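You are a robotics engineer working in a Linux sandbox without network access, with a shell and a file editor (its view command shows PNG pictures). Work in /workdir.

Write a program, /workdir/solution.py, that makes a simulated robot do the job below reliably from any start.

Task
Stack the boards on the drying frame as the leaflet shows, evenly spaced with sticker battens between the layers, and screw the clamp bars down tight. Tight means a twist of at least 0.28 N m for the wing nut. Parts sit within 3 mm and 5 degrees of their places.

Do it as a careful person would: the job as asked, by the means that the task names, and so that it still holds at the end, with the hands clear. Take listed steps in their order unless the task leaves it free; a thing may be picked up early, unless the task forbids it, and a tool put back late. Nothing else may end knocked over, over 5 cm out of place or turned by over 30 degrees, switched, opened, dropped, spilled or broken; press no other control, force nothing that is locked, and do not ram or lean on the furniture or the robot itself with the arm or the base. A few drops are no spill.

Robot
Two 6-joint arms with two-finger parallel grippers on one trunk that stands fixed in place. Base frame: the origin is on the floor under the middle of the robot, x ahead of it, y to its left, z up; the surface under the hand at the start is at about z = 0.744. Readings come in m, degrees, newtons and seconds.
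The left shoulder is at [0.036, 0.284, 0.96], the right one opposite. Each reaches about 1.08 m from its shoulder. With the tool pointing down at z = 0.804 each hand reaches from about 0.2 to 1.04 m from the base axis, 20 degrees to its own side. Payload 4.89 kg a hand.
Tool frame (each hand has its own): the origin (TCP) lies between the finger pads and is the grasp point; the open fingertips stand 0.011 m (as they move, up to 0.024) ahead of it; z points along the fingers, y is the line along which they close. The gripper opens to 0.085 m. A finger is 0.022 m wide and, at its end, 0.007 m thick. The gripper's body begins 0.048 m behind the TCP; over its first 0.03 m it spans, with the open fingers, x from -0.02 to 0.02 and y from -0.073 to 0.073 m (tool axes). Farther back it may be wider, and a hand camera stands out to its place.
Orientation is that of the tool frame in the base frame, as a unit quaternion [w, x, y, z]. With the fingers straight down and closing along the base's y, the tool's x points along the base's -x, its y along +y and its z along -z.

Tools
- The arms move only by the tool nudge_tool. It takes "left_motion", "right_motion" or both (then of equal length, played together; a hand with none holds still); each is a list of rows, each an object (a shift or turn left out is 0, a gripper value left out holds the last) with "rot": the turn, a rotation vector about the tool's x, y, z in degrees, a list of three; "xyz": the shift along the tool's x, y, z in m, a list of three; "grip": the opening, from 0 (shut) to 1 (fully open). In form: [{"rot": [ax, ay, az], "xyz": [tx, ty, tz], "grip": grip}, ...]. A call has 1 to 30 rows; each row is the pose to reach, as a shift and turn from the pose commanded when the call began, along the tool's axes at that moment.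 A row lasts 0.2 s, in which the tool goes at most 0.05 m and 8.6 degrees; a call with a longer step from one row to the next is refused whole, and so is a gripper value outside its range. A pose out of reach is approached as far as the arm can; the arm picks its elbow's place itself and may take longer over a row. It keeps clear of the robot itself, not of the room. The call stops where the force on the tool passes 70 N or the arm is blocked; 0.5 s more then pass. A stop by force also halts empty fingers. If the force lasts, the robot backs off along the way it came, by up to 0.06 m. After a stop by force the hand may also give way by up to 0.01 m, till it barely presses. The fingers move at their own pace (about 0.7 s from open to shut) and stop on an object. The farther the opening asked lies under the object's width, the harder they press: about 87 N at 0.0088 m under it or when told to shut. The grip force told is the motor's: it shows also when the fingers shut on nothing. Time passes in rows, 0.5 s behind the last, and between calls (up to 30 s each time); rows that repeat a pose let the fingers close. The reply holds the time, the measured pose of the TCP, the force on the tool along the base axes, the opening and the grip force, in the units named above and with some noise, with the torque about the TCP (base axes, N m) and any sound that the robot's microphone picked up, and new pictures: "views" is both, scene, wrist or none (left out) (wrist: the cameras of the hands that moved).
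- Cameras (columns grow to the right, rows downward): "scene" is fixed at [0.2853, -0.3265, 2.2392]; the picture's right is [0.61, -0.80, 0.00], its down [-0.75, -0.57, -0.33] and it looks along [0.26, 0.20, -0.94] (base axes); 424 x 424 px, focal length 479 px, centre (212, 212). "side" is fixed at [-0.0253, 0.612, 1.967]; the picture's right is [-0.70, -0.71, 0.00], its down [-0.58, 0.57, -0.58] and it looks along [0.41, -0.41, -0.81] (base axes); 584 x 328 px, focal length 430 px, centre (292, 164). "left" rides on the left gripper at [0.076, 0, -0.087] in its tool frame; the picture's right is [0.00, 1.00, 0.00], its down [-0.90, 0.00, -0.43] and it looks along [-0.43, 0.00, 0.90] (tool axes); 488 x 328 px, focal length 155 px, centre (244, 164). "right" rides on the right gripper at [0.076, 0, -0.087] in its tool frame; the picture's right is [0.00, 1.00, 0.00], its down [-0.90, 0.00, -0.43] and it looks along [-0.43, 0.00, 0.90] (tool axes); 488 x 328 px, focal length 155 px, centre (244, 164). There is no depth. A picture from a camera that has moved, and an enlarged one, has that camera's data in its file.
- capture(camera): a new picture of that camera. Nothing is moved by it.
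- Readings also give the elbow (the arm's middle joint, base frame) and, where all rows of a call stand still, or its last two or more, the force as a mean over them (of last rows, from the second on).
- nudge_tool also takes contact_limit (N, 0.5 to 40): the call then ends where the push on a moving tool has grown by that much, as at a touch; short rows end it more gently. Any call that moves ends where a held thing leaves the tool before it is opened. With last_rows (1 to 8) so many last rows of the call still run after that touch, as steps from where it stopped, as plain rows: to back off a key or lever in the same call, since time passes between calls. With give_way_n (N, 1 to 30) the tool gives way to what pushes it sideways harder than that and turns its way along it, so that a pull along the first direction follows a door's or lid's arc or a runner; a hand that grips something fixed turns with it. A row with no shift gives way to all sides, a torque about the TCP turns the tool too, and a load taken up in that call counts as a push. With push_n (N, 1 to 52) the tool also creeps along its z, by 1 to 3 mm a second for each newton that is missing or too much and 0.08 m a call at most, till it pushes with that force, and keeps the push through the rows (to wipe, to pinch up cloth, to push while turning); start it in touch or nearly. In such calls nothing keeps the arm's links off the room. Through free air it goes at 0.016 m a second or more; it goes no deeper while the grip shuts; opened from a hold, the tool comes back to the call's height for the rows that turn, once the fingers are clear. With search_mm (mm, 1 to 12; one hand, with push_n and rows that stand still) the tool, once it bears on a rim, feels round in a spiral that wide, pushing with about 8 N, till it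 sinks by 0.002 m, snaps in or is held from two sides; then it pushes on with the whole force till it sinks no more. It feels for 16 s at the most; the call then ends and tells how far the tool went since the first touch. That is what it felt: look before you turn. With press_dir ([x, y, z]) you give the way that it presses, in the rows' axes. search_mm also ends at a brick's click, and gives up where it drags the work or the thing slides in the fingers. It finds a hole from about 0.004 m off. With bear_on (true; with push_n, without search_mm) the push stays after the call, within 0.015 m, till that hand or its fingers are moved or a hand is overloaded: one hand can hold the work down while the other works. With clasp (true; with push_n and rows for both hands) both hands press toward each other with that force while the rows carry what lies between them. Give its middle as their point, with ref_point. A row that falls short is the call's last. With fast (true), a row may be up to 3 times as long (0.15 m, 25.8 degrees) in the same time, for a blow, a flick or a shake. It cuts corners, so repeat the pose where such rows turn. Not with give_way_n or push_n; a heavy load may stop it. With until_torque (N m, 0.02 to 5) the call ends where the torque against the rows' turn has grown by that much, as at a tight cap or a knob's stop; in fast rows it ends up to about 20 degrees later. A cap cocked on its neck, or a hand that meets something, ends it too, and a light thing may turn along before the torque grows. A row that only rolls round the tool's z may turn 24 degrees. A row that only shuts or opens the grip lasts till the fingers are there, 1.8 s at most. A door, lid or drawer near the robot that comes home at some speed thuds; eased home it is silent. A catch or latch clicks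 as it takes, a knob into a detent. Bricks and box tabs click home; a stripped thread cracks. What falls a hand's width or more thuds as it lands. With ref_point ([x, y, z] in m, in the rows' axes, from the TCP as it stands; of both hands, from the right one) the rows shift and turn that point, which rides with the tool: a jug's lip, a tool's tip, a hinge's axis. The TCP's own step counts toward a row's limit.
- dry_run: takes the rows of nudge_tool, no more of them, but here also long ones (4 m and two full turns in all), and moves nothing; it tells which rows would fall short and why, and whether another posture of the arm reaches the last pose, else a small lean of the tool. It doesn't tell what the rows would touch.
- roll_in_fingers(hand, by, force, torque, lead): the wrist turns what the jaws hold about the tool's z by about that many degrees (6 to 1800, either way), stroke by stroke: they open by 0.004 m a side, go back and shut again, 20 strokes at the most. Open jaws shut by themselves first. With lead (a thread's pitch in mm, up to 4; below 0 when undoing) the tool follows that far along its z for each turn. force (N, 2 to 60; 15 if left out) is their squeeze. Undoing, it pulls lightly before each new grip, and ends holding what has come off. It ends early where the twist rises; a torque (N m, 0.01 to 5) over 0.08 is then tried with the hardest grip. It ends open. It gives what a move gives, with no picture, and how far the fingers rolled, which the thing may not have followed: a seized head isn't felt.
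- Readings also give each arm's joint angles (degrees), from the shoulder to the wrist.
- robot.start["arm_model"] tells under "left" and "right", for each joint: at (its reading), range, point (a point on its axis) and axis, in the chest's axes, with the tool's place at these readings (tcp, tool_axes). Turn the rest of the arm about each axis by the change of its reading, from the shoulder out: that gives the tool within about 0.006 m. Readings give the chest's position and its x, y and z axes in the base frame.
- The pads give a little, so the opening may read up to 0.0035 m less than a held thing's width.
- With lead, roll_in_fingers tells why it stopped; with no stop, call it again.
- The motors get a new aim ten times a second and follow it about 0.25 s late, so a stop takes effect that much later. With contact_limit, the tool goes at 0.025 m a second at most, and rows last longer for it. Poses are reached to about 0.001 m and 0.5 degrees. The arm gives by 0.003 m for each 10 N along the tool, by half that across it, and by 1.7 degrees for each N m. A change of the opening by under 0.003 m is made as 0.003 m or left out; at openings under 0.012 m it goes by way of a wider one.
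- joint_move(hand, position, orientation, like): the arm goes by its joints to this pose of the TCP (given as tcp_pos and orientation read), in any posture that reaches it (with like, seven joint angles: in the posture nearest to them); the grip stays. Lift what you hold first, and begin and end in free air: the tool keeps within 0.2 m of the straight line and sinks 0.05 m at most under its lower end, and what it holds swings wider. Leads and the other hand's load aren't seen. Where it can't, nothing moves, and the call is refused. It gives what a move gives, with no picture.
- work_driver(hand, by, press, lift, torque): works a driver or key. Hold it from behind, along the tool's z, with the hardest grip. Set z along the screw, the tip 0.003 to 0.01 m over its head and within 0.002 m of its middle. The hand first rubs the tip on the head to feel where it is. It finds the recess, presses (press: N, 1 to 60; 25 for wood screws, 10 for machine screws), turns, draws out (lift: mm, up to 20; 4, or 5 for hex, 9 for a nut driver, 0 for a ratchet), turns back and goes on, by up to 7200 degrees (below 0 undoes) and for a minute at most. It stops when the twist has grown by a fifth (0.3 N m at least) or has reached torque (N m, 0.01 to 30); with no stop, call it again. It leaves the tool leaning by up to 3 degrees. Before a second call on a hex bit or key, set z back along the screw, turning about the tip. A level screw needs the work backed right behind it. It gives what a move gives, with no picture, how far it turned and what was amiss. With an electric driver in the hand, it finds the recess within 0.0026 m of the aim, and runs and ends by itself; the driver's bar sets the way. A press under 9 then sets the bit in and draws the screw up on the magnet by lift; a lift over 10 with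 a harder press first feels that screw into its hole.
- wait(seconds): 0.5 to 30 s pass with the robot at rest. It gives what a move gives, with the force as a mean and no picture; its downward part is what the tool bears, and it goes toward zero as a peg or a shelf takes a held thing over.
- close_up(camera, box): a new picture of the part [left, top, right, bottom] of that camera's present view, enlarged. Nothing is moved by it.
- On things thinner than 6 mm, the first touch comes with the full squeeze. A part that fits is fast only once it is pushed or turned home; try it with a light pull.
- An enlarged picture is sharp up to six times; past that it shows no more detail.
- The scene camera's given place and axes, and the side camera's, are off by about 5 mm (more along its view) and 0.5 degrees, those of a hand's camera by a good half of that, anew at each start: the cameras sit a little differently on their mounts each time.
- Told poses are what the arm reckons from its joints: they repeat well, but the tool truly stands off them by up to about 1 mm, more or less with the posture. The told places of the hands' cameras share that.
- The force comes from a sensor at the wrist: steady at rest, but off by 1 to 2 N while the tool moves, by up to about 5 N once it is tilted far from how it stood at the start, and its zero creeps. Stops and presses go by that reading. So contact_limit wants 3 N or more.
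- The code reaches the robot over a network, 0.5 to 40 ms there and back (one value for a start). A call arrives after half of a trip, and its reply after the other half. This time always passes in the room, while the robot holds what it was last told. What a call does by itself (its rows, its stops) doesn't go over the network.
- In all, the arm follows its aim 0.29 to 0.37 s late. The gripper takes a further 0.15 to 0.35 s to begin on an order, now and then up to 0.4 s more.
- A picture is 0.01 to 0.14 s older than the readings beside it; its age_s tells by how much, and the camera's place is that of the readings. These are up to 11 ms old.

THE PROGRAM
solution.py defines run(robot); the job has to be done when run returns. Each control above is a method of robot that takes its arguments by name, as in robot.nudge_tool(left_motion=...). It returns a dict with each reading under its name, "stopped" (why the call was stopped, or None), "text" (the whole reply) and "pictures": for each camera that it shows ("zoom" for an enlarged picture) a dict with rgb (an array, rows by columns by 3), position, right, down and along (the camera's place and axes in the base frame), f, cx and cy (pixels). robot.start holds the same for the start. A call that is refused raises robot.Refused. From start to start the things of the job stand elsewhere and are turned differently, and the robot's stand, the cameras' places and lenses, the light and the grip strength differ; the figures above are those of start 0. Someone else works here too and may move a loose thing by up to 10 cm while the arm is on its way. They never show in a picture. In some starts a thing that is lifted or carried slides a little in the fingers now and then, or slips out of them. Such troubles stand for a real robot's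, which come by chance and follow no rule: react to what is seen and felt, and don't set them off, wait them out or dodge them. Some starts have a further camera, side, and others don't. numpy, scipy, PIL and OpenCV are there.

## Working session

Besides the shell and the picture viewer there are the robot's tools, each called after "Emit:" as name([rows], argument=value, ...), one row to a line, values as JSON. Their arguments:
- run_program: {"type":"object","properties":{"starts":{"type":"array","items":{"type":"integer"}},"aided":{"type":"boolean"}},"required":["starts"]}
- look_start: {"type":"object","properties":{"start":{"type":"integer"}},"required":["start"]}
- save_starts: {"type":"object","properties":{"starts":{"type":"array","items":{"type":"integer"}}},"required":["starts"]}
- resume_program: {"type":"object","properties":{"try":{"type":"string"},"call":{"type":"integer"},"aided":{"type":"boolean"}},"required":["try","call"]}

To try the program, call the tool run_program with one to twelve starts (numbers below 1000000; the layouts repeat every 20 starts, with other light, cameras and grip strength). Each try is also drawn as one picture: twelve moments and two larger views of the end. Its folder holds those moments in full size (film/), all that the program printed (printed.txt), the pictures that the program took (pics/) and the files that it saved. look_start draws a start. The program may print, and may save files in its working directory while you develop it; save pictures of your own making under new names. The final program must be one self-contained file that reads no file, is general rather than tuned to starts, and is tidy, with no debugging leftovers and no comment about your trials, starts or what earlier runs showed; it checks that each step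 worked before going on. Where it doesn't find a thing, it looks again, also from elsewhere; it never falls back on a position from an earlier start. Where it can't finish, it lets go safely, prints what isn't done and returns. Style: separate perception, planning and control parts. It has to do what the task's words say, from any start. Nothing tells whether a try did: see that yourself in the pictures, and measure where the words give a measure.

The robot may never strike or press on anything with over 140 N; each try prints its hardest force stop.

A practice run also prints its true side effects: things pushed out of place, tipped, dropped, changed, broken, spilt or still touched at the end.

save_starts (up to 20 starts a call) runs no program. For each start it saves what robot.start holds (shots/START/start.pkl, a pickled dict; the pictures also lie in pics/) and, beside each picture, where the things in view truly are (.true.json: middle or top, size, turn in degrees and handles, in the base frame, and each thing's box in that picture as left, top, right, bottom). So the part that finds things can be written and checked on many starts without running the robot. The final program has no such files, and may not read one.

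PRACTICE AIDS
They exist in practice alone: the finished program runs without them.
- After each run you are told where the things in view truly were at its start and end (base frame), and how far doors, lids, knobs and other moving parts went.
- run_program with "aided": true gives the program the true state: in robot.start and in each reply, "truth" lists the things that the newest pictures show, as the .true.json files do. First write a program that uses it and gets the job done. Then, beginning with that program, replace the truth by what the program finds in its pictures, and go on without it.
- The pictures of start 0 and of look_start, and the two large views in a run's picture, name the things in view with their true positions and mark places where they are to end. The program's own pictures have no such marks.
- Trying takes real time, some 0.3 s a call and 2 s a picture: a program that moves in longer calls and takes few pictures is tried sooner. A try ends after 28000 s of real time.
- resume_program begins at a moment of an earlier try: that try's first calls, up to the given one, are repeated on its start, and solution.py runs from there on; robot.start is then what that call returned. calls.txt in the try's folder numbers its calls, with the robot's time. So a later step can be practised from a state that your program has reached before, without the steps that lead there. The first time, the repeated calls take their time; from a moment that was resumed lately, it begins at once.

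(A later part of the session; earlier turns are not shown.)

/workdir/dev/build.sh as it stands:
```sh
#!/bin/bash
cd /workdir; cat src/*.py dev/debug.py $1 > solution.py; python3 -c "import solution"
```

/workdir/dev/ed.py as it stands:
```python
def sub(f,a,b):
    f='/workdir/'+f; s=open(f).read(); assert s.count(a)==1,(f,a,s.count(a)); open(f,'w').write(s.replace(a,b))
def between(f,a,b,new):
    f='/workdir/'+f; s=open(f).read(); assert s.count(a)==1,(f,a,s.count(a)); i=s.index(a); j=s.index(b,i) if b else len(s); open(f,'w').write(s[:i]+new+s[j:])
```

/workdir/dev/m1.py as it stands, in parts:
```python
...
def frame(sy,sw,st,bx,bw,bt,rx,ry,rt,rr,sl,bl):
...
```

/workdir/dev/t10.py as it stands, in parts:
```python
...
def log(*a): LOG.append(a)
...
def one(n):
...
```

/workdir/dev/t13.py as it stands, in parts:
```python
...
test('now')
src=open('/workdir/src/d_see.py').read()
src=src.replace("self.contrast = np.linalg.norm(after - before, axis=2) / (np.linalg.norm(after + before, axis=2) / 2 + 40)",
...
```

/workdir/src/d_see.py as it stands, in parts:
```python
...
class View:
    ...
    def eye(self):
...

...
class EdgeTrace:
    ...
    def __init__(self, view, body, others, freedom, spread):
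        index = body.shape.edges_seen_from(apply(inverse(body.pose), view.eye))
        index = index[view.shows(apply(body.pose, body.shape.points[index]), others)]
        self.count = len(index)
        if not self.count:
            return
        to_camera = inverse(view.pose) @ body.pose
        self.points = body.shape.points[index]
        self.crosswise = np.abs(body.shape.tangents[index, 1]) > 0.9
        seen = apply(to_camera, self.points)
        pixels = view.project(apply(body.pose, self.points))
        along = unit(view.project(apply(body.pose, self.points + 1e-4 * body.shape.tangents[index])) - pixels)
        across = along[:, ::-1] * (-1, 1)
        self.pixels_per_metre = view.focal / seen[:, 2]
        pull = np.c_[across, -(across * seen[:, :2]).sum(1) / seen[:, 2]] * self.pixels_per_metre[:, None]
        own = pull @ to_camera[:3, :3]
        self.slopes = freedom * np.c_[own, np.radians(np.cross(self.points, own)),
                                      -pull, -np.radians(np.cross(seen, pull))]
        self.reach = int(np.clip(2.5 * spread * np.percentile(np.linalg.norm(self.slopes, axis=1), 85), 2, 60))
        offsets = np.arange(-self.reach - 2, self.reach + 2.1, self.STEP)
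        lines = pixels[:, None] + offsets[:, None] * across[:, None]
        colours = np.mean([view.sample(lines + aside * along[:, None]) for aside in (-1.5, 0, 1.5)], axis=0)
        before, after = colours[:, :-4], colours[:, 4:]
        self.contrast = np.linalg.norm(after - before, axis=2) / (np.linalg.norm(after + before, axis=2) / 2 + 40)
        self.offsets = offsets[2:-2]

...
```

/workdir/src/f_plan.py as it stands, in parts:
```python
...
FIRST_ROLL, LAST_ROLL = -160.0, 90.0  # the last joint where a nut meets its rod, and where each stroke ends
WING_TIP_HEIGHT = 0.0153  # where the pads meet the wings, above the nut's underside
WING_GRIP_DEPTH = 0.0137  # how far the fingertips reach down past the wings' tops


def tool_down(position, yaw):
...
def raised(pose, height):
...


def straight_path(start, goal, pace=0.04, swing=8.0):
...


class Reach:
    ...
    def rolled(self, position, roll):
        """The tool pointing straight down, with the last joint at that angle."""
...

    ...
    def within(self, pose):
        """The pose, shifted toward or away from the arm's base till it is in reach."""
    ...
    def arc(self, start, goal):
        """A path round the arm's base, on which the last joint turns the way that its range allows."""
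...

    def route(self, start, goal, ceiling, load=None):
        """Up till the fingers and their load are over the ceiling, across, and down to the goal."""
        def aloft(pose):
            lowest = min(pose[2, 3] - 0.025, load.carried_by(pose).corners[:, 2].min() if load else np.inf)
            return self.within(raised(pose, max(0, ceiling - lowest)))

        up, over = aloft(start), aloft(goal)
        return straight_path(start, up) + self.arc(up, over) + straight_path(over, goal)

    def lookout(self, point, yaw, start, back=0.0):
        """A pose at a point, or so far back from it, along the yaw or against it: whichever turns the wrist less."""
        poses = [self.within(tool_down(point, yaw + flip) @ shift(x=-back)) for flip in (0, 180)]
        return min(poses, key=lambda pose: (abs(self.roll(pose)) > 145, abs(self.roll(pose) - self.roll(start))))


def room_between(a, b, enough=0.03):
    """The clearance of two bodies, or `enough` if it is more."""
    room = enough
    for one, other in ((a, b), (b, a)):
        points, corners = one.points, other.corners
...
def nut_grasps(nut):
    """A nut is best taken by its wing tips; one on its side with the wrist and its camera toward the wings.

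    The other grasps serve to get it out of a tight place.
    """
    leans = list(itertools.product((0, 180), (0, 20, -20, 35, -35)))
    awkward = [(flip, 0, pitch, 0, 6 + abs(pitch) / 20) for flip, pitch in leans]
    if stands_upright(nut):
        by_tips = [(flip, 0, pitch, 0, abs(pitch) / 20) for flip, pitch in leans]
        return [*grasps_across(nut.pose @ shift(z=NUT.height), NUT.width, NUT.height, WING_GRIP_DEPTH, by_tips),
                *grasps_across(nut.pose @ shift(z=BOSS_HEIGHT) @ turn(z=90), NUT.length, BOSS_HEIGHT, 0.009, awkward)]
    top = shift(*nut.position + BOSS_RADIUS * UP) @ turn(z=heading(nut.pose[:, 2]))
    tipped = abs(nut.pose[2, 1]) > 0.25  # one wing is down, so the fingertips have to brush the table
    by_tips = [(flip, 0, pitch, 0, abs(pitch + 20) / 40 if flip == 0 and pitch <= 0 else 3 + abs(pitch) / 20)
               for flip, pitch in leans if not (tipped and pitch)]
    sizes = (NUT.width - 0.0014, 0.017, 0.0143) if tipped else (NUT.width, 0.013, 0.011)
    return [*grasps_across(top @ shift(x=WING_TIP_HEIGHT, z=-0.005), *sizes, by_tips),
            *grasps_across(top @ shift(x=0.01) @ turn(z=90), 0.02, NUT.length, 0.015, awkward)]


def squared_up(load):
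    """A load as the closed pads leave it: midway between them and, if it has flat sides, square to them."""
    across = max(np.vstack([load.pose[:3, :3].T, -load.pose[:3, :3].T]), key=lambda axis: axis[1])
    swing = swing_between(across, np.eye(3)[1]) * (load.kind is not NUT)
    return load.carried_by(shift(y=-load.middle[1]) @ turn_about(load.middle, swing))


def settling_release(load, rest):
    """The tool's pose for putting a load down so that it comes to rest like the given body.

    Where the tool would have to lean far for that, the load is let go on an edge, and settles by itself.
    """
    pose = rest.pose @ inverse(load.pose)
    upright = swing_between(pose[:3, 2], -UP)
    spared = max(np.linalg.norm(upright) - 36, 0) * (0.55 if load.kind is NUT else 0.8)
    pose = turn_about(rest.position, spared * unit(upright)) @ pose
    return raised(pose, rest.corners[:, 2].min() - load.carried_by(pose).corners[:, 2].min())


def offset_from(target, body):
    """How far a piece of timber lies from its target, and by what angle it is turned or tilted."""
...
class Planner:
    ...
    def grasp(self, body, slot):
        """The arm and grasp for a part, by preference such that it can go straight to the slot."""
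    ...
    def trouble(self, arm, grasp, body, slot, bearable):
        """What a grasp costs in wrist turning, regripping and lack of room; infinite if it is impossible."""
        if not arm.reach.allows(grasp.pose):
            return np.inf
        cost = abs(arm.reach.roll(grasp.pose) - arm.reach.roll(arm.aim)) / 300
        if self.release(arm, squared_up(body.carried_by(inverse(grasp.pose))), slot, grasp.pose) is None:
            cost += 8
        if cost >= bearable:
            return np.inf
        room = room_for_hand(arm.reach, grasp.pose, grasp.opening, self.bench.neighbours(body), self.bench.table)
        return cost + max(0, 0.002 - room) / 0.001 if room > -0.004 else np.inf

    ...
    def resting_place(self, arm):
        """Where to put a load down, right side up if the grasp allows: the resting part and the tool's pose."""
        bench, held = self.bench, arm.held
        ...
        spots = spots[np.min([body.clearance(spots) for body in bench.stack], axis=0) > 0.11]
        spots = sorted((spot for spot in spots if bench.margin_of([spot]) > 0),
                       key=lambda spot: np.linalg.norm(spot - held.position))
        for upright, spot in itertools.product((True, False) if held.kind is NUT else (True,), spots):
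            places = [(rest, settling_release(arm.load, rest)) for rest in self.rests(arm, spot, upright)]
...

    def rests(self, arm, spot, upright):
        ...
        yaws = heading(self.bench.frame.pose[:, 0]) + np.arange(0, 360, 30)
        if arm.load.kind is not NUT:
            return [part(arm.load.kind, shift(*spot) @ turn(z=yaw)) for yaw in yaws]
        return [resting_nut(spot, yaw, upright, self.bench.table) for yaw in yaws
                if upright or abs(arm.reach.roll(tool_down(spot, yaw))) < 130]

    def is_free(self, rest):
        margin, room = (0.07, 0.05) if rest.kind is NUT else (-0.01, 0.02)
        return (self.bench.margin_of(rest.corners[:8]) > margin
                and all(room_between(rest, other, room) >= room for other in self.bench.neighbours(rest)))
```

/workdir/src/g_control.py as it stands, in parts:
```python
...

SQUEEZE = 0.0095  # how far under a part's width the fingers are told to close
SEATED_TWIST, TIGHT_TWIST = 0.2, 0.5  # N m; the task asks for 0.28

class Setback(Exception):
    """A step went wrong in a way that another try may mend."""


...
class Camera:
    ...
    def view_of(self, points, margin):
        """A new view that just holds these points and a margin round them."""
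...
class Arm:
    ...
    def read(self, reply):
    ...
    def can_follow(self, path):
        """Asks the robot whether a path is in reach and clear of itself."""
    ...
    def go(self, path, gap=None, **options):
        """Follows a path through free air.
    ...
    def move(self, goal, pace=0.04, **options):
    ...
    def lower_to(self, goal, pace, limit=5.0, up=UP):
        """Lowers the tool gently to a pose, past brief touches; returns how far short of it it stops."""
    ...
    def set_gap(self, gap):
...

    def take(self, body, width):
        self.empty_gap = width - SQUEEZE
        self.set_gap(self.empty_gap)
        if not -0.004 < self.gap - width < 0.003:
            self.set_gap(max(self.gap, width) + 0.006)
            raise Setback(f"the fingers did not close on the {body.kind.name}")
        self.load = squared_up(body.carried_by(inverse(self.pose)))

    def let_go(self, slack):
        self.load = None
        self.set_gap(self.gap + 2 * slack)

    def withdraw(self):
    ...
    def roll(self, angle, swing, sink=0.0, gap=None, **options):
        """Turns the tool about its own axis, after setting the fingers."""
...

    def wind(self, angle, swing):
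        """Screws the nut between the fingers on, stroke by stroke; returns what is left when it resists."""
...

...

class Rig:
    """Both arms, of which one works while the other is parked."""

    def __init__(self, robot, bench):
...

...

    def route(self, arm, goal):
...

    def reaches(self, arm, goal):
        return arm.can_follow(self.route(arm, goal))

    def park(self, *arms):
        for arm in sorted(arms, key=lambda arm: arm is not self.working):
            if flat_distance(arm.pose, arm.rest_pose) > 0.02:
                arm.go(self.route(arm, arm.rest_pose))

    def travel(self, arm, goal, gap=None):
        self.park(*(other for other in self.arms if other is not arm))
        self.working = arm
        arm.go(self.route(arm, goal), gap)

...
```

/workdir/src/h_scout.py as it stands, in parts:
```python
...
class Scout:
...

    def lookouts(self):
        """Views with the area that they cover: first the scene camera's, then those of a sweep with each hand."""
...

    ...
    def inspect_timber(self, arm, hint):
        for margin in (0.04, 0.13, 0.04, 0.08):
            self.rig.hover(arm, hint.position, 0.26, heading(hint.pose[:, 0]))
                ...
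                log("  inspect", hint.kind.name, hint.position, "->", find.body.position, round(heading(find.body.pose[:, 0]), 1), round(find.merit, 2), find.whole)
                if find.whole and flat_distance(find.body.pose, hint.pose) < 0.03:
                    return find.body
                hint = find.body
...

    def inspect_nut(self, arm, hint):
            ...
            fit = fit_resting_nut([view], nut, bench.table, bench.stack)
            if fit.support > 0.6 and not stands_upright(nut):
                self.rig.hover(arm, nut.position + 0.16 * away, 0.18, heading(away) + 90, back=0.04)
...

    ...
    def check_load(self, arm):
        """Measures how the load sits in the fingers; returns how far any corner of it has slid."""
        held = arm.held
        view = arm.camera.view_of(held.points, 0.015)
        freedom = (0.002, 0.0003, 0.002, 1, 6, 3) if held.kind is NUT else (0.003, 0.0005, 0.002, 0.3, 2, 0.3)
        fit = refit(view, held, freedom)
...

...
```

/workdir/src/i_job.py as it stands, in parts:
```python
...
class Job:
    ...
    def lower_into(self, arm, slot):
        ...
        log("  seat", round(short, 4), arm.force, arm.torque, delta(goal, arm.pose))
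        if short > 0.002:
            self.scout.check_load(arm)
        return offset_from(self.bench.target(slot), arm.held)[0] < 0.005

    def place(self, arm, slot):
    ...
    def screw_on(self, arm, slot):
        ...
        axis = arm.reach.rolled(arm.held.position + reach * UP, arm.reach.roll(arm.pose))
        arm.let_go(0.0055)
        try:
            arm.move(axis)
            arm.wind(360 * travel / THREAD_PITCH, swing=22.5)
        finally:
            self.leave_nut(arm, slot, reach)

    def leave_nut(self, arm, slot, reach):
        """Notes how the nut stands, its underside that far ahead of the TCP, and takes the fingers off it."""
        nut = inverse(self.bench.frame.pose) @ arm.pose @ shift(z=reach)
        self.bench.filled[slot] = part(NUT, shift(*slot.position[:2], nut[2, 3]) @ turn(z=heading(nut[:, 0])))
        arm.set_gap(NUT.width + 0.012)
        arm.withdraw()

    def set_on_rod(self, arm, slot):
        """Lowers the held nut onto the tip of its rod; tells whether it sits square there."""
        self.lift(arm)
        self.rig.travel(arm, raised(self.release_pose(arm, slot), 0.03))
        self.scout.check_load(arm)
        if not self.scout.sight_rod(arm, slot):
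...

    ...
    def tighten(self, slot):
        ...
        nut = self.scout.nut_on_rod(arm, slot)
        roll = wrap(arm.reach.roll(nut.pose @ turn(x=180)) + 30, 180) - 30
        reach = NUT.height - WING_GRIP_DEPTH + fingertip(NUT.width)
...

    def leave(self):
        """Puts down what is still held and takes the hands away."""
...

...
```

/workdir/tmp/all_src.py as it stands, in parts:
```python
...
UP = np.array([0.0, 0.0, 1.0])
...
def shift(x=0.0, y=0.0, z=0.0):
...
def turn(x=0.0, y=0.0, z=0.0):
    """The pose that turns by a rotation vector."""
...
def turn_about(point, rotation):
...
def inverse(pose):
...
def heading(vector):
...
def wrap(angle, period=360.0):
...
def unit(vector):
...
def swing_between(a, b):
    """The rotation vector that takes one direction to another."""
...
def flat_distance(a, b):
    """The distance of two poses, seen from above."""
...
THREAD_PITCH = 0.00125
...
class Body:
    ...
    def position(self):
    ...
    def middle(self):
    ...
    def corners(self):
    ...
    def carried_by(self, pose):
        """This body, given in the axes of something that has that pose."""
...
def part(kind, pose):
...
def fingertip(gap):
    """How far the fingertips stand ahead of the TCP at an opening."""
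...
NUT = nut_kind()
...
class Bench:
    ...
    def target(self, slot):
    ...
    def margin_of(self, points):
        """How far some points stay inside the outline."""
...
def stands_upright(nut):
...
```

View /workdir/tmp/a.png

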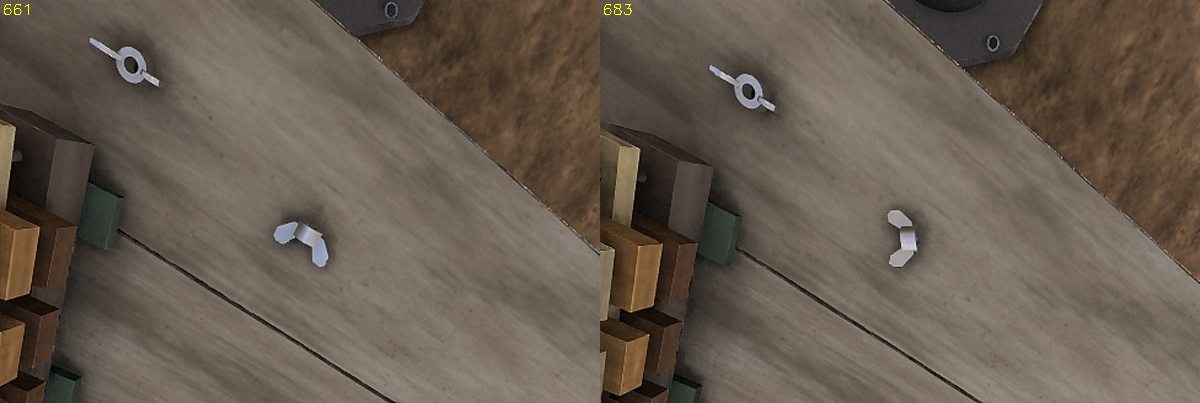

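```bash
cd /workdir && cp -r src tmp/src_before_026 && cat > tmp/e.py <<'EOF'
exec(open('/workdir/dev/ed.py').read())
sub('src/d_see.py',"""        self.contrast = np.linalg.norm(after - before, axis=2) / (np.linalg.norm(after + before, axis=2) / 2 + 40)
""","""        brightness = ndimage.maximum_filter1d(np.linalg.norm(after + before, axis=2) / 2, 13, axis=1)
        self.contrast = np.linalg.norm(after - before, axis=2) / (0.85 * brightness + 40)
""")
# --- planning
between('src/f_plan.py','def squared_up(load):','def settling_release','''def squared_up(load, gap):
    """A piece of timber in the fingers, as square to the pads as their gap shows it to be."""
    axis = 1 + np.argmax(np.abs(load.pose[1, 1:3]))
    play = max(gap - (load.kind.width, load.kind.height)[axis - 1] - 0.0001, 0) * CANT_PER_GAP
    swing = swing_between(load.pose[:3, axis] * np.sign(load.pose[1, axis]), np.eye(3)[1])
    lengthwise = load.pose[:3, 0]
    pivot = load.middle - (load.middle @ lengthwise) * lengthwise
    return load.carried_by(turn_about(pivot, swing - np.clip(swing @ lengthwise, -play, play) * lengthwise))


''')
sub('src/f_plan.py',"""WING_GRIP_DEPTH = 0.0137  # how far the fingertips reach down past the wings' tops
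""","""WING_GRIP_DEPTH = 0.0137  # how far the fingertips reach down past the wings' tops
CANT_PER_GAP = 8000  # how far timber is canted between the pads, for each metre that their gap exceeds its width
""")
sub('src/f_plan.py',"squared_up(body.carried_by(inverse(grasp.pose))), slot","body.carried_by(inverse(grasp.pose)), slot")
between('src/f_plan.py','    def route(self, start, goal, ceiling, load=None):','    def lookout','''    def route(self, start, goal, ceiling, load=None):
        """Up till the fingers and their load are over the ceiling, across, and down to the goal.

        Timber is swung round only where its ends stay clear of the arm's shoulder.
        """
        def aloft(pose):
            lowest = min(pose[2, 3] - 0.025, load.carried_by(pose).corners[:, 2].min() if load else np.inf)
            return self.within(raised(pose, max(0, ceiling - lowest)))

        def out(pose):
            spoke = (pose[:3, 3] - self.base) * (1, 1, 0)
            return shift(*max(0, 0.42 - np.linalg.norm(spoke)) * unit(spoke)) @ pose if long_load else pose

        long_load = load is not None and load.kind is not NUT
        up, over = aloft(start), aloft(goal)
        return (straight_path(start, up) + straight_path(up, out(up)) + self.arc(out(up), out(over))
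                + straight_path(out(over), over) + straight_path(over, goal))

''')
sub('src/f_plan.py',"sizes = (NUT.width - 0.0014, 0.017, 0.0143) if tipped","sizes = (NUT.width - 0.0014, 0.018, 0.0153) if tipped")
sub('src/f_plan.py',"""        spots = sorted((spot for spot in spots if bench.margin_of([spot]) > 0),
                       key=lambda spot: np.linalg.norm(spot - held.position))
""","""        handy = (2 * held.position + (0.42, 0, bench.table)) / 3  # toward where both hands work with ease
        spots = sorted((spot for spot in spots if bench.margin_of([spot]) > 0),
                       key=lambda spot: np.linalg.norm(spot - handy))
""")
sub('src/f_plan.py',"""        return (self.bench.margin_of(rest.corners[:8]) > margin
""","""        return (self.bench.margin_of(rest.corners[:8]) > margin and room_between(rest, self.bench.frame, 0.05) >= 0.05
""")
# --- control
between('src/g_control.py','SQUEEZE = 0.0095','\n\nclass Setback','''TIMBER_SQUEEZE, NUT_SQUEEZE = 0.0095, 0.006  # how far under a part's width the fingers are told to close
CLEAR_GAP = NUT.width + 0.012  # the fingers pass round a nut's wings
DRIVE_GAP, DRIVE_PLAY = 0.021, 38.0  # the fingers stand beside its boss, and meet its wings after turning so far
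SEATED_TWIST, SNUG_TWIST, TIGHT_TWIST = 0.2, 0.42, 0.65  # N m; the task asks for 0.28
''')
between('src/g_control.py','    def take(self, body, width):','    def let_go','''    def take(self, body, width):
        self.empty_gap = width - (NUT_SQUEEZE if body.kind is NUT else TIMBER_SQUEEZE)
        self.set_gap(self.empty_gap)
        if not -0.004 < self.gap - width < 0.003:
            self.set_gap(max(self.gap, width) + 0.006)
            raise Setback(f"the fingers did not close on the {body.kind.name}")
        load = body.carried_by(inverse(self.pose))
        self.load = load.carried_by(shift(y=-load.middle[1]))

''')
between('src/g_control.py','    def wind(self, angle, swing):','\n\nclass Rig','''    def turn_back(self, angle):
        if self.roll(-angle, 22.5, gap=CLEAR_GAP):
            raise Setback("the hand could not turn back round the nut")
        self.set_gap(DRIVE_GAP)

    def wind(self, angle, swing, twist):
        """Screws a nut on by its wings, stroke by stroke; returns what is left when it resists with that twist."""
        while angle > 1:
            if self.reach.roll(self.aim) > LAST_ROLL - 5:
                self.turn_back(184)
                angle += 4
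            if self.gap > DRIVE_GAP + 0.006:
                raise Setback("the fingers are not beside the nut's wings")
            start = self.reach.roll(self.aim)
            stroke = min(angle, LAST_ROLL - start, 29 * swing)
            stopped = self.roll(stroke, swing, stroke / 360 * THREAD_PITCH,
                                until_torque=np.clip(twist - self.torque[2], 0.1, twist))
            angle -= self.reach.roll(self.aim) - start
            log("  stroke", round(stroke), round(self.reach.roll(self.pose), 1), self.force, self.torque, self.gap, self.pose[:3, 3])
            if stopped or self.torque[2] > twist:
                break
        return angle

    def twist_tight(self):
        """Turns a nut on in small steps; tells whether it came to hold the twist of a tight one."""
        for _ in range(10):
            reached = self.torque[2] > TIGHT_TWIST
            self.roll(0.1 if reached else np.clip(3 * (TIGHT_TWIST - self.torque[2]), 0.6, 1.2), 2)
            log("  twist", round(self.reach.roll(self.pose), 1), self.force, self.torque, self.gap)
            if reached and self.torque[2] > SNUG_TWIST:
                return True
        return False
''')
between('src/g_control.py','    def reaches(self, arm, goal):','    def park','''    def reaches(self, arm, goal):
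        self.make_way(arm)
        return arm.can_follow(self.route(arm, goal))

    def make_way(self, arm):
        self.park(*(other for other in self.arms if other is not arm))
        self.working = arm

''')
sub('src/g_control.py',"""        self.park(*(other for other in self.arms if other is not arm))
        self.working = arm
        arm.go(self.route(arm, goal), gap)""","""        self.make_way(arm)
        arm.go(self.route(arm, goal), gap)""")
# --- scout
sub('src/h_scout.py',"""                if find.whole and flat_distance(find.body.pose, hint.pose) < 0.03:
""","""                if (find.whole or find.merit > good_enough) and flat_distance(find.body.pose, hint.pose) < 0.03:
""")
sub('src/h_scout.py',"for margin in (0.04, 0.13, 0.04, 0.08):","for margin, good_enough in ((0.04, np.inf), (0.13, np.inf), (0.04, 0.4), (0.08, 0.25)):")
sub('src/h_scout.py',"if fit.support > 0.6 and not stands_upright(nut):","if fit.support > 0.45 and not stands_upright(nut):")
sub('src/h_scout.py',"""        held = arm.held
        view = arm.camera.view_of(held.points, 0.015)
""","""        if arm.load.kind is not NUT:
            arm.load = squared_up(arm.load, arm.gap)
        held = arm.held
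        view = arm.camera.view_of(held.points, 0.015)
""")
# --- job
sub('src/i_job.py',"""        if short > 0.002:
            self.scout.check_load(arm)
        return offset_from(self.bench.target(slot), arm.held)[0] < 0.005
""","""        return short < 0.007
""")
between('src/i_job.py',"        arm.let_go(0.0055)\n","    def set_on_rod",'''        arm.let_go(0.0055)
        try:
            arm.move(axis @ shift(z=reach - DRIVE_REACH))
            arm.turn_back(90)
            angle = 360 * travel / THREAD_PITCH + DRIVE_PLAY
            for _ in range(3):
                angle = arm.wind(angle, 22.5, SEATED_TWIST) if arm.torque[2] < SEATED_TWIST else 0
        finally:
            self.leave_nut(arm, slot)

    def leave_nut(self, arm, slot):
        """Notes how the fingers have left a nut standing, and takes them off it."""
        nut = inverse(self.bench.frame.pose) @ arm.pose @ shift(z=DRIVE_REACH) @ turn(z=90 - DRIVE_PLAY)
        self.bench.filled[slot] = part(NUT, shift(*slot.position[:2], nut[2, 3]) @ turn(z=heading(nut[:, 0])))
        arm.roll(-15, 8)
        arm.set_gap(CLEAR_GAP)
        arm.withdraw()

''')
between('src/i_job.py',"        roll = wrap(arm.reach.roll(nut.pose @ turn(x=180))","    def leave(self):",'''        roll = wrap(arm.reach.roll(nut.pose @ turn(x=180)) + 90 + 50, 180) - 50
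        pose = arm.reach.rolled(nut.position + DRIVE_REACH * UP, roll)
        self.rig.travel(arm, raised(pose, 0.025), CLEAR_GAP)
        if arm.lower_to(pose, 0.004) > 0.003:
            raise Setback("the fingers met something beside the wing nut")
        arm.set_gap(DRIVE_GAP)
        angle = 360 * (nut.position[2] - bench.target(slot).position[2] + 0.004) / THREAD_PITCH
        try:
            for _ in range(15):
                angle = arm.wind(angle, 2.1, SNUG_TWIST)
                if arm.twist_tight():
                    return self.tight.add(slot)
            raise Setback("the wing nut does not get tight")
        finally:
            self.leave_nut(arm, slot)

''')
sub('src/g_control.py',"SEATED_TWIST, SNUG","DRIVE_REACH = fingertip(DRIVE_GAP) + 0.007  # the TCP's height over its underside\nSEATED_TWIST, SNUG")
EOF
python3 tmp/e.py && grep -n "SQUEEZE\|squared_up" src/*.py dev/t10.py && dev/build.sh && cat dev/t10.py | head -40
```

```text
src/f_plan.py:201:def squared_up(load, gap):
src/g_control.py:7:TIMBER_SQUEEZE, NUT_SQUEEZE = 0.0095, 0.006  # how far under a part's width the fingers are told to close
src/g_control.py:142:        self.empty_gap = width - (NUT_SQUEEZE if body.kind is NUT else TIMBER_SQUEEZE)
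src/h_scout.py:187:            arm.load = squared_up(arm.load, arm.gap)
dev/t10.py:32:                arm.pose=arm.aim=g.pose; arm.load=squared_up(body.carried_by(inverse(g.pose))); arm.gap=g.width; b.forget(body); job.rig.working=arm
exec(open('/workdir/dev/rv.py').read())
import json
LOG=[]
def log(*a): LOG.append(a)
def layout(n):
    T={}
    for s in (n,n+20,n+40):
      if s==n:
        for f in glob.glob(f'/workdir/shots/{s}/pics/*.true.json'):
            for t in json.load(open(f))['things']: T[t['name'],tuple(t['centre'])]=t
    return list(T.values())
def one(n):
    class Fake:
        start=pickle.load(open(f'/workdir/shots/{n}/start.pkl','rb'))
        def dry_run(s,**k): return {'text':''}
    job=Job(Fake()); b=job.bench; T=layout(n); rng=np.random.default_rng(n)
    f=[t for t in T if t['name']=='drying frame'][0]; b.table=f['foot_top_z'][0]
    b.frame=Body(FRAME,shift(*f['centre'][:2],b.table)@turn(z=f['yaw'])); b.loose=truebodies(T)
    b.outline=cv2.convexHull(np.float32(np.vstack([x.corners[:,:2] for x in b.loose+[b.frame]])))
    b.loose+=[resting_nut(t['centre'],rng.uniform(0,360),abs(t['tilt'])<20,b.table) for t in T if t['name']=='wing nut']
    o=[]; t0=time.time()
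    for slot in SLOTS:
        c=sorted([x for x in b.loose if x.kind is slot.kind],key=lambda x:flat_distance(x.pose,job.rig.working.aim))
        s='?'
        for body in c:
            s=''
            for k in range(4):
                arm,g=job.planner.grasp(body,slot)
                if not g: s+='X'; break
                cost=LOG[-1][1]; s+=f'{cost:.0f}'
                if cost>3 and slot.kind is not NUT: s+=f'({abs((inverse(body.pose)@g.pose)[0,3]):.2f},{angle_between(g.pose[:3,2],-UP):.0f},{LOG[-1][7]*1e3:.0f})'
                arm.pose=arm.aim=g.pose; arm.load=squared_up(body.carried_by(inverse(g.pose))); arm.gap=g.width; b.forget(body); job.rig.working=arm
                r=job.planner.release(arm,arm.load,slot,arm.aim)
                if r is not None: arm.pose=arm.aim=raised(r,0.2); arm.load=None; break
                try: body,p=job.planner.resting_place(arm)
                except Setback: s+='NOPLACE'; arm.load=None; break
                if body.kind is NUT and not stands_upright(body): body=body.at(body.pose@turn(z=20))
                b.loose.append(body); arm.load=None; s+='>'
            if g: break
        o.append(s); b.filled[slot]=slot
```

```bash
cd /workdir && cat > tmp/e.py <<'EOF'
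exec(open('/workdir/dev/ed.py').read())
sub('src/i_job.py',"""                if arm.twist_tight():
                    return self.tight.add(slot)
""","""                if angle <= 1:
                    break
                if arm.twist_tight():
                    return self.tight.add(slot)
""")
sub('dev/t10.py',"squared_up(body.carried_by(inverse(g.pose)))","body.carried_by(inverse(g.pose))")
EOF
python3 tmp/e.py; cat > dev/S <<'EOF'
#!/bin/bash
# S runprefix : key events
for d in /workdir/runs/$1*; do echo "== $(basename $d)"; grep -a "SETBACK\|GIVEUP\|DROPPED\|leant\|crack\|REFUSED\|Error\|no entry\|END\|thud\|passed 70\|blocked" $d/out.txt | sed 's/np.float64//g; s/  */ /g' | cut -c1-${2:-130} | head -${3:-14}; tail -1 $d/printed.txt | cut -c1-120; done
EOF
chmod +x dev/S; dev/build.sh && python3 dev/t10.py 2>&1 | tail -20 | cut -c1-200
```

```text
    ~~~~~~^^^^^^^^^^^^^^^^^^^^^^^^^^^^^^^^
  File "/workdir/tmp/all_src.py", line 1254, in go
    stopped = self.follow(path, gap, **options)
  File "/workdir/tmp/all_src.py", line 1242, in follow
    stopped = self.nudge(rows + rows[-1:], **options)
  File "/workdir/tmp/all_src.py", line 1212, in nudge
    reply = self.robot.nudge_tool(**{f"{self.name}_motion": rows}, **options)
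            ^^^^^^^^^^^^^^^^^^^^^
AttributeError: 'Fake' object has no attribute 'nudge_tool'
"""

The above exception was the direct cause of the following exception:

Traceback (most recent call last):
  File "/workdir/dev/t10.py", line 45, in <module>
    for l in P.imap(one,range(20)): print(l)
             ~~~~~~^^^^^^^^^^^^^^^
AttributeError: 'Fake' object has no attribute 'nudge_tool'
```

```bash
cd /workdir && sed -i 's/    job=Job(Fake()); b=job.bench;/    Rig.reaches=lambda *a:True; job=Job(Fake()); b=job.bench;/' dev/t10.py && python3 dev/t10.py 2>&1 | tail -20 | cut -c1-170
```

```text
0 4(0.05,0,-0) 0 0 0 1 0 0 0 0 0 0 0 0 0 0 ? ? ? ?  t=2
1 0 0 4(0.05,16,5) 1 0 0 0 0 0 2 0 0 0 0 0 ? ? ? ?  t=2
2 0 1 0 1 1 0 0 0 0 3 0 0 0 1 0 ? ? ? ?  t=2
3 1 0 0 1 0 0 0 0 0 0 0 0 0 1 0 ? ? ? ?  t=2
4 0 1 0 2 2 3(0.05,5,5) 0 0 0 0 0 0 0 0 0 ? ? ? ?  t=2
5 0 1 0 3 4(0.05,0,0) 2 0 0 0 0 0 0 0 1 0 ? ? ? ?  t=3
6 3(0.06,28,5) 3(0.05,0,-0) 0 0 1 3 0 0 0 0 0 0 0 0 0 ? ? ? ?  t=2
7 0 0 0 0 0 1 0 0 0 0 0 0 0 2 0 ? ? ? ?  t=1
8 3(0.06,28,5) 0 3 2 0 1 0 0 0 0 0 0 0 0 0 ? ? ? ?  t=2
9 2 0 0 5(0.02,9,2) 0 5(0.05,9,2) 2 0 0 0 0 0 0 0 0 ? ? ? ?  t=4
10 0 0 0 0 0 1 0 0 0 0 0 0 0 0 0 ? ? ? ?  t=1
11 2 3 0 2 0 0 4(0.05,0,-1) 0 0 0 0 0 0 0 0 ? ? ? ?  t=3
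12 0 0 2 1 0 0 1 0 0 1 0 0 0 0 0 ? ? ? ?  t=1
13 0 0 0 0 0 0 0 0 1 0 0 0 0 0 0 ? ? ? ?  t=1
14 0 0 0 0 0 1 0 0 10(0.02,9,-3) 0 0 0 0 0 0 ? ? ? ?  t=5
15 0 0 0 0 1 0 1 0 0 0 0 0 0 0 0 ? ? ? ?  t=1
16 0 0 0 0 0 1 0 0 0 1 0 0 0 0 7(0.02,13,25) ? ? ? ?  t=1
17 0 0 4(0.05,16,5) 0 3 0 1 0 0 0 0 0 0 0 0 ? ? ? ?  t=2
18 0 0 0 1 1 0 0 0 0 0 0 0 0 0 0 ? ? ? ?  t=1
19 0 0 0 4(0.02,0,-1) 5(0.02,9,2) 3 0 0 0 0 0 0 0 1 0 ? ? ? ?  t=2
```

Emit:
run_program(starts=[107,109,114,119])

```text
start 107: the program ran to its end; ended at 1263 s after 688 calls; force stops 0; side effects: none; picture: runs/026_start107/film.png
truly, at the start (base frame, m): drying frame middle [0.662, -0.065, 0.811], turned -90.0 degrees; dark board middle [0.48, 0.334, 0.74], turned -107.0 degrees; dark board middle [0.771, 0.271, 0.74], turned -99.0 degrees; dark board middle [0.358, -0.363, 0.74], turned -98.0 degrees; sticker batten middle [0.504, -0.351, 0.738], turned -103.0 degrees; sticker batten middle [0.549, -0.403, 0.738], turned -103.0 degrees; orange board middle [0.551, 0.3, 0.74], turned -100.0 degrees; orange board middle [0.69, 0.297, 0.74], turned -100.0 degrees; orange board middle [0.936, 0.28, 0.74], turned -99.0 degrees; sticker batten middle [0.604, -0.398, 0.738], turned -96.0 degrees; sticker batten middle [0.671, -0.425, 0.738], turned -99.0 degrees; pale board middle [0.624, 0.287, 0.74], turned -100.0 degrees; pale board middle [0.846, 0.303, 0.74], turned -100.0 degrees; pale board middle [0.44, -0.372, 0.74], turned -101.0 degrees; clamp bar middle [0.732, -0.4, 0.742], turned -98.0 degrees; clamp bar middle [0.781, -0.427, 0.742], turned -100.0 degrees
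truly, at the end (base frame, m): drying frame middle [0.662, -0.065, 0.811], turned -91.0 degrees; dark board middle [0.662, -0.065, 0.786], turned -91.0 degrees; dark board middle [0.6, -0.065, 0.786], turned -90.0 degrees; dark board middle [0.724, -0.065, 0.786], turned -90.0 degrees; sticker batten middle [0.661, -0.175, 0.802], turned 180.0 degrees; sticker batten middle [0.662, -0.176, 0.834], turned 180.0 degrees; orange board middle [0.601, -0.065, 0.818], turned -90.0 degrees; orange board middle [0.662, -0.065, 0.818], turned -91.0 degrees; orange board middle [0.724, -0.065, 0.818], turned -90.0 degrees; sticker batten middle [0.663, 0.044, 0.802], turned -1.0 degrees; sticker batten middle [0.663, 0.045, 0.834], turned 0.0 degrees; pale board middle [0.662, -0.065, 0.85], turned -90.0 degrees; pale board middle [0.724, -0.066, 0.85], turned -91.0 degrees; pale board middle [0.6, -0.065, 0.85], turned -90.0 degrees; clamp bar middle [0.661, -0.175, 0.87], turned -1.0 degrees; clamp bar middle [0.663, 0.045, 0.87], turned -1.0 degrees
Setback: the fingers met something beside the wing nut
Setback: the fingers met something beside the wing nut
Setback: the fingers met something beside the wing nut
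Giving up: no wing nut was found that the fingers can get at
Not done. Not in place: wing nut, wing nut. Tight wing nuts: 0.

start 109: the program ran to its end; ended at 416 s after 220 calls; force stops 0; side effects: none; picture: runs/026_start109/film.png
truly, at the start (base frame, m): drying frame middle [0.537, -0.001, 0.827], turned -92.0 degrees; dark board middle [0.318, 0.352, 0.756], turned -93.0 degrees; dark board middle [0.618, 0.343, 0.756], turned -92.0 degrees; dark board middle [0.255, -0.349, 0.756], turned -92.0 degrees; sticker batten middle [0.418, -0.376, 0.754], turned -91.0 degrees; sticker batten middle [0.487, -0.297, 0.754], turned -93.0 degrees; orange board middle [0.402, 0.331, 0.756], turned -93.0 degrees; orange board middle [0.54, 0.378, 0.756], turned -98.0 degrees; orange board middle [0.741, 0.253, 0.756], turned -94.0 degrees; sticker batten middle [0.525, -0.337, 0.754], turned -94.0 degrees; sticker batten middle [0.573, -0.39, 0.754], turned -94.0 degrees; pale board middle [0.465, 0.343, 0.756], turned -93.0 degrees; pale board middle [0.687, 0.329, 0.756], turned -94.0 degrees; pale board middle [0.361, -0.345, 0.756], turned -94.0 degrees; clamp bar middle [0.645, -0.341, 0.758], turned -98.0 degrees; clamp bar middle [0.703, -0.349, 0.758], turned -94.0 degrees
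truly, at the end (base frame, m): drying frame middle [0.537, -0.001, 0.827], turned -92.0 degrees; dark board middle [0.318, 0.352, 0.756], turned -93.0 degrees; dark board middle [0.598, -0.004, 0.802], turned -92.0 degrees; dark board middle [0.255, -0.349, 0.756], turned -92.0 degrees; sticker batten middle [0.418, -0.376, 0.754], turned -91.0 degrees; sticker batten middle [0.531, -0.11, 0.818], turned -2.0 degrees; orange board middle [0.536, -0.001, 0.802], turned -93.0 degrees; orange board middle [0.474, 0.002, 0.802], turned -92.0 degrees; orange board middle [0.741, 0.253, 0.756], turned -94.0 degrees; sticker batten middle [0.541, 0.109, 0.818], turned -2.0 degrees; sticker batten middle [0.573, -0.39, 0.754], turned -94.0 degrees; pale board middle [0.465, 0.343, 0.756], turned -93.0 degrees; pale board middle [0.687, 0.329, 0.756], turned -94.0 degrees; pale board middle [0.361, -0.345, 0.756], turned -94.0 degrees; clamp bar middle [0.645, -0.341, 0.758], turned -98.0 degrees; clamp bar middle [0.703, -0.349, 0.758], turned -94.0 degrees
Setback: the fingers met something beside the dark board
Setback: the fingers met something beside the dark board
Giving up: no orange board was found that the fingers can get at
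Not done. Not in place: orange board, orange board, orange board, sticker batten, sticker batten, pale board, pale board, pale board, clamp bar, clamp bar, wing nut, wing nut, wing nut, wing nut. Tight wing nuts: 0.

start 114: the program ran to its end; ended at 2401 s after 1431 calls; force stops 0; side effects: none; picture: runs/026_start114/film.png
truly, at the start (base frame, m): drying frame middle [0.621, 0.027, 0.826], turned -86.0 degrees; dark board middle [0.402, 0.343, 0.755], turned -95.0 degrees; dark board middle [0.709, 0.378, 0.755], turned -88.0 degrees; dark board middle [0.366, -0.294, 0.755], turned -96.0 degrees; sticker batten middle [0.516, -0.326, 0.753], turned -94.0 degrees; sticker batten middle [0.575, -0.284, 0.753], turned -92.0 degrees; orange board middle [0.499, 0.487, 0.755], turned -94.0 degrees; orange board middle [0.626, 0.392, 0.755], turned -93.0 degrees; orange board middle [0.848, 0.368, 0.755], turned -95.0 degrees; sticker batten middle [0.635, -0.297, 0.753], turned -93.0 degrees; sticker batten middle [0.687, -0.3, 0.753], turned -93.0 degrees; pale board middle [0.56, 0.36, 0.755], turned -93.0 degrees; pale board middle [0.783, 0.371, 0.755], turned -93.0 degrees; pale board middle [0.445, -0.329, 0.755], turned -90.0 degrees; clamp bar middle [0.733, -0.288, 0.757], turned -94.0 degrees; clamp bar middle [0.919, -0.292, 0.757], turned -112.0 degrees
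truly, at the end (base frame, m): drying frame middle [0.62, 0.027, 0.826], turned -86.0 degrees; dark board middle [0.621, 0.027, 0.801], turned -86.0 degrees; dark board middle [0.559, 0.023, 0.801], turned -86.0 degrees; dark board middle [0.68, 0.031, 0.801], turned -86.0 degrees; sticker batten middle [0.628, -0.083, 0.849], turned 4.0 degrees; sticker batten middle [0.613, 0.137, 0.848], turned 4.0 degrees; orange board middle [0.683, 0.031, 0.832], turned -86.0 degrees; orange board middle [0.62, 0.027, 0.832], turned -86.0 degrees; orange board middle [0.56, 0.023, 0.833], turned -86.0 degrees; sticker batten middle [0.628, -0.082, 0.817], turned -176.0 degrees; sticker batten middle [0.613, 0.137, 0.817], turned 4.0 degrees; pale board middle [0.621, 0.027, 0.864], turned -86.0 degrees; pale board middle [0.559, 0.023, 0.864], turned -86.0 degrees; pale board middle [0.683, 0.032, 0.864], turned -86.0 degrees; clamp bar middle [0.628, -0.082, 0.884], turned -176.0 degrees; clamp bar middle [0.613, 0.138, 0.884], turned 4.0 degrees
Setback: the sticker batten is no longer where it was
Setback: the fingers met something beside the sticker batten
Setback: the fingers met something beside the sticker batten
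Setback: the fingers are not beside the nut's wings
The stack is built and all wing nuts are tight.

start 119: the program ran to its end; ended at 2217 s after 1343 calls; force stops 0; side effects: none; picture: runs/026_start119/film.png
truly, at the start (base frame, m): drying frame middle [0.708, -0.018, 0.816], turned -105.0 degrees; dark board middle [0.566, 0.388, 0.745], turned -104.0 degrees; dark board middle [0.865, 0.338, 0.745], turned -104.0 degrees; dark board middle [0.373, -0.253, 0.745], turned -104.0 degrees; sticker batten middle [0.522, -0.328, 0.743], turned -99.0 degrees; sticker batten middle [0.594, -0.312, 0.743], turned -106.0 degrees; orange board middle [0.651, 0.447, 0.745], turned -103.0 degrees; orange board middle [0.797, 0.373, 0.745], turned -101.0 degrees; orange board middle [0.978, 0.206, 0.745], turned -110.0 degrees; sticker batten middle [0.633, -0.328, 0.743], turned -105.0 degrees; sticker batten middle [0.673, -0.339, 0.743], turned 74.0 degrees; pale board middle [0.698, 0.354, 0.745], turned -105.0 degrees; pale board middle [0.923, 0.293, 0.745], turned -105.0 degrees; pale board middle [0.451, -0.313, 0.745], turned -107.0 degrees; clamp bar middle [0.744, -0.358, 0.747], turned -105.0 degrees; clamp bar middle [0.786, -0.421, 0.747], turned 78.0 degrees
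truly, at the end (base frame, m): drying frame middle [0.708, -0.018, 0.816], turned -105.0 degrees; dark board middle [0.708, -0.017, 0.791], turned -105.0 degrees; dark board middle [0.648, -0.001, 0.791], turned -105.0 degrees; dark board middle [0.766, -0.033, 0.791], turned -106.0 degrees; sticker batten middle [0.737, 0.089, 0.839], turned -15.0 degrees; sticker batten middle [0.679, -0.123, 0.807], turned -15.0 degrees; orange board middle [0.768, -0.033, 0.823], turned -105.0 degrees; orange board middle [0.648, -0.001, 0.823], turned -105.0 degrees; orange board middle [0.709, -0.017, 0.823], turned -105.0 degrees; sticker batten middle [0.736, 0.089, 0.807], turned -15.0 degrees; sticker batten middle [0.679, -0.123, 0.839], turned 165.0 degrees; pale board middle [0.709, -0.017, 0.855], turned -106.0 degrees; pale board middle [0.648, -0.001, 0.855], turned -106.0 degrees; pale board middle [0.768, -0.032, 0.855], turned -105.0 degrees; clamp bar middle [0.68, -0.123, 0.875], turned -15.0 degrees; clamp bar middle [0.738, 0.089, 0.875], turned 165.0 degrees
Not done. Not in place: pale board. Tight wing nuts: 4.
```

```bash
cd /workdir && dev/S 026; for r in 026_start114 026_start119; do echo $r; grep -a "RESULT" runs/$r/out.txt | sed 's/  */ /g' | awk '{k=$1; if(k!=p){printf "\n%s ",k; p=k}; s=$0; sub(/.*RESULT /,"",s); split(s,a,"["); split(a[1],w," "); sub(/ 0\. \].*/,"",a[2]); printf "%s(%s) ",substr(w[1],1,1),a[2]}'; echo; done
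```

```text
== 026_start107
[510 894s] SETBACK the fingers met something beside the wing nut [0.493 0.2126 0.7607]
[521 916s] SETBACK the fingers met something beside the wing nut [0.4924 0.2124 0.7603]
[647 1170s] SETBACK the fingers met something beside the wing nut [0.4934 0.2124 0.7607]
[687 1256s] GIVEUP no wing nut was found that the fingers can get at
[688 1263s] END real 898 cpu 66
Not done. Not in place: wing nut, wing nut. Tight wing nuts: 0.
== 026_start109
[73 142s] SETBACK the fingers met something beside the dark board [0.7443 0.3029 0.7786]
[82 160s] SETBACK the fingers met something beside the dark board [0.7374 0.2027 0.7787]
[219 408s] GIVEUP no orange board was found that the fingers can get at
[220 416s] END real 279 cpu 44
Not done. Not in place: orange board, orange board, orange board, sticker batten, sticker batten, pale board, pale board
== 026_start114
[124 226s] SETBACK the sticker batten is no longer where it was [ 0.5746 -0.3096 0.813 ]
[161 287s] SETBACK the fingers met something beside the sticker batten [ 0.6849 -0.275 0.7792]
[278 480s] SETBACK the fingers met something beside the sticker batten [ 0.5129 -0.3511 0.7797]
[854 1535s] SETBACK the fingers are not beside the nut's wings [ 0.7354 -0.0762 0.9522]
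[1431 2401s] END real 2659 cpu 73
The stack is built and all wing nuts are tight.
== 026_start119
[1343 2217s] END real 2452 cpu 70
Not done. Not in place: pale board. Tight wing nuts: 4.
026_start114

[65 d( 0.1 -0.2) 
[90 d(0.1 0.) d(-0.3 -0.3) 
[118 d( 0. -0.2) d(-0.3 -0.5) d(0.3 0.4) 
[154 d( 0.2 -0.2) d( 0.1 -0.4) d(0.3 0.) s(-0.2 -0.2) 
[190 d( 0.2 -0.1) d( 0.2 -0.3) d(0.2 0.4) s( 0.1 -0.3) s(-0.8 -0.1) 
[218 o( 0.5 -0.1) 
[243 o( 0. -0.1) o(-0.1 -0.9) 
[268 o(-0. -0.1) o(-0.1 -0.9) o(-0.1 -0.4) 
[306 o( 0. -0.3) o( 0.2 -1.) o(-0.2 -0.4) s(-0.5 0.2) 
[332 o(-0. -0.3) o( 0.2 -1.) o(-0.2 -0.5) s(-0.5 0.3) s(-0.3 -0.2) 
[359 p( 0. -0.6) 
[384 p( 0.1 -0.6) p( 0. -0.2) 
[412 p(-1.1 -0.6) p(-1. -0.3) p(-1. 0.2) 
[439 p(-0. -0.7) p( 0. -0.3) p( 0. -0. 0.]mm ) c( 0.2 -0.3) 
[465 p(-0.1 -0.6) p(-0. -0.2) p(-0.1 0.) c( 0.3 -0.4) c(-0.2 0.5) 
[1429 p(-0.3 -0.6) p( 0. -0.5) p(-0.3 0.1) c( 0.9 -0.6) c(-0.4 -0.1) 
026_start119

[65 d( 0.2 -0.) 
[90 d(-0.1 0.2) d(-0.1 -0.1) 
[118 d(0.2 0.1) d(0.2 0.) d(0.4 0.6) 
[147 d(-0.1 0.5) d(0. 0.4) d(0.1 0.9) s( 0.6 -0.3) 
[175 d(-0. 0.4) d( 0.3 -0.) d(0.2 0.7) s( 0.4 -0.5) s( 0.2 -0.1) 
[206 o( 1.1 -0.1) 
[232 o( 0.7 -0.1) o(0.7 0.2) 
[258 o( 0.9 -0.1) o(0.9 0.2) o(1. 0.5) 
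[287 o(0.6 0.5) o(0.1 0.8) o(0.8 0.7) s( 0.4 -0.6) 
[314 o(0.6 0.4) o(-0.1 0.8) o(0.7 0.6) s( 0.5 -0.6) s( 0.6 -0.) 
[341 p(0. 0.3) 
[370 p(-0.5 0.4) p(-0.9 0.7) 
[400 p(-0.1 0.2) p(0. 0.7) p(-0. 0.5) 
[429 p(-0.4 0.2) p(-0.5 0.8) p(0.7 0.3) c(-0. 0.2) 
[456 p(-0.4 0.3) p(-0.6 0.8) p(0.7 0.4) c(0.1 0.1) c(0.6 0.1) 
[1341 p( 0. -1.7) p(-0.2 -0.8) p( 0.3 -0.4) c(-0.6 -0.6) c(-0.6 -0.2) 
```

```bash
cd /workdir && grep -a -n "SLOT 15\|TIGHTEN" runs/026_start119/out.txt; awk '/SLOT 15/{f=1} /SLOT 16/{f=0} f' runs/026_start119/out.txt | sed 's/np.float64//g; s/  */ /g' | cut -c1-140 | tail -32
```

```text
220:[456 759s] SLOT 15 wing nut
383:[828 1484s] TIGHTEN 15 right
462:[911 1619s] TIGHTEN 16 right
594:[1032 1747s] TIGHTEN 17 left
707:[1139 1912s] TIGHTEN 18 left
787:[1218 2016s] TIGHTEN 15 right
798:[1235 2055s] TIGHTEN 16 right
844:[1278 2111s] TIGHTEN 17 left
855:[1295 2148s] TIGHTEN 18 left
[484 804s] still there 0.94 0.99 [-0.3 -0. -0.3]mm [0. 0. 0.]deg
[488 811s] load 0.97 1.0 [ 0. -0.1 0.3]mm [ 0.34 0.65 -0.24]deg gap 0.0422
[490 812s] load 0.95 0.99 [-0.2 0.1 0.1]mm [-0.38 -0.08 0.13]deg gap 0.0422
[493 822s] load 1.0 1.0 [-0.3 -0.2 0.2]mm [-0.15 0.47 0.28]deg gap 0.0422
[494 822s] rod 0.75 [-0.4 -0.3 0. ]mm [0. 0. 0.]deg
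[496 829s] frame 0.82 0.79 [0.5 0.2 0. ]mm [ 0. 0. -0.05]deg
[498 836s] load 0.99 1.0 [ 0.4 -0.1 -0.2]mm [ 0.32 0.08 -0.39]deg gap 0.0422
[499 836s] rod 0.77 [-0.8 -0.6 0. ]mm [0. 0. 0.]deg
[501 842s] frame 0.82 0.81 [ 0.2 -0. 0. ]mm [0. 0. 0.05]deg
[503 849s] load 0.99 1.0 [-0.4 0.3 -0.4]mm [-0.24 -0.15 0.03]deg gap 0.0422
[504 849s] rod 0.7 [-0.9 -0.4 0. ]mm [0. 0. 0.]deg
[506 855s] frame 0.81 0.8 [-0. -0.3 0. ]mm [ 0. 0. -0.06]deg
[508 862s] load 0.98 1.0 [0.3 0.1 0.2]mm [ 0.65 -0.04 -0.21]deg gap 0.0422
[509 862s] rod 0.79 [-0.8 -0.4 0. ]mm [0. 0. 0.]deg
[512 867s] ~ stopped in row 8 (right hand): touch
[513 868s] ~ stopped in row 5 (right hand): touch
[513 868s] on rod [0.4 0.4 0.7] [ 0.1 -0. 2.9]mm [-0.1 0.24 0.07]deg
[514 868s] load 0.97 0.91 [-0.3 -0.3 0.2]mm [-0.52 0.48 0.61]deg gap 0.0422
[514 868s] tilt [ 1.178 -0.0592]
[515 875s] started [0.2 0.2 4.1] [-0.04 0.13 0.04] [ 0.781 -0.1511 0.9224]
[516 877s] pulled [ 0.1 0.6 -5.2] [-0.06 0. -0.02] [ 0.781 -0.1511 0.9225]
[522 886s] stroke 90 90.0 [0.2 0.1 0. ] [-0.03 0.06 0.03] 0.0211 [ 0.7812 -0.1511 0.9211]
[525 893s] stroke 184 90.2 [ 1. 0.9 -0.1] [-0.13 0.07 0.02] 0.0211 [ 0.7811 -0.1509 0.9205]
[528 900s] stroke 184 90.2 [ 0.2 -0.6 -0.6] [0.13 0.06 0.01] 0.0218 [ 0.7811 -0.1509 0.92 ]
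[531 906s] stroke 184 90.1 [0. 0.3 0.4] [-0.03 0.02 0.03] 0.0221 [ 0.7813 -0.151 0.9195]
[534 914s] stroke 184 90.1 [1.2 0.6 0.2] [-0.04 0.13 0.03] 0.0211 [ 0.7807 -0.151 0.9185]
[537 921s] stroke 184 90.0 [0.7 0.4 0.2] [-0.06 0.07 0.03] 0.0218 [ 0.7811 -0.1509 0.9177]
[540 928s] stroke 184 90.1 [0.5 0.2 0.2] [0.02 0.07 0.02] 0.0221 [ 0.7811 -0.1508 0.9174]
[543 935s] stroke 184 90.2 [ 0.2 0.5 -0.2] [-0.03 0.05 0.02] 0.0211 [ 0.781 -0.151 0.9172]
[546 942s] stroke 184 90.0 [ 0.3 -0.7 0.5] [0.04 0.01 0.02] 0.0211 [ 0.7811 -0.1512 0.9163]
[549 949s] stroke 184 90.1 [ 0.5 -0.5 -0.1] [0.06 0.08 0.03] 0.0218 [ 0.7812 -0.151 0.9157]
[552 955s] stroke 60 -34.2 [ 0.3 -0.5 0.3] [0.07 0.07 0.03] 0.0221 [ 0.7811 -0.1512 0.9153]
```

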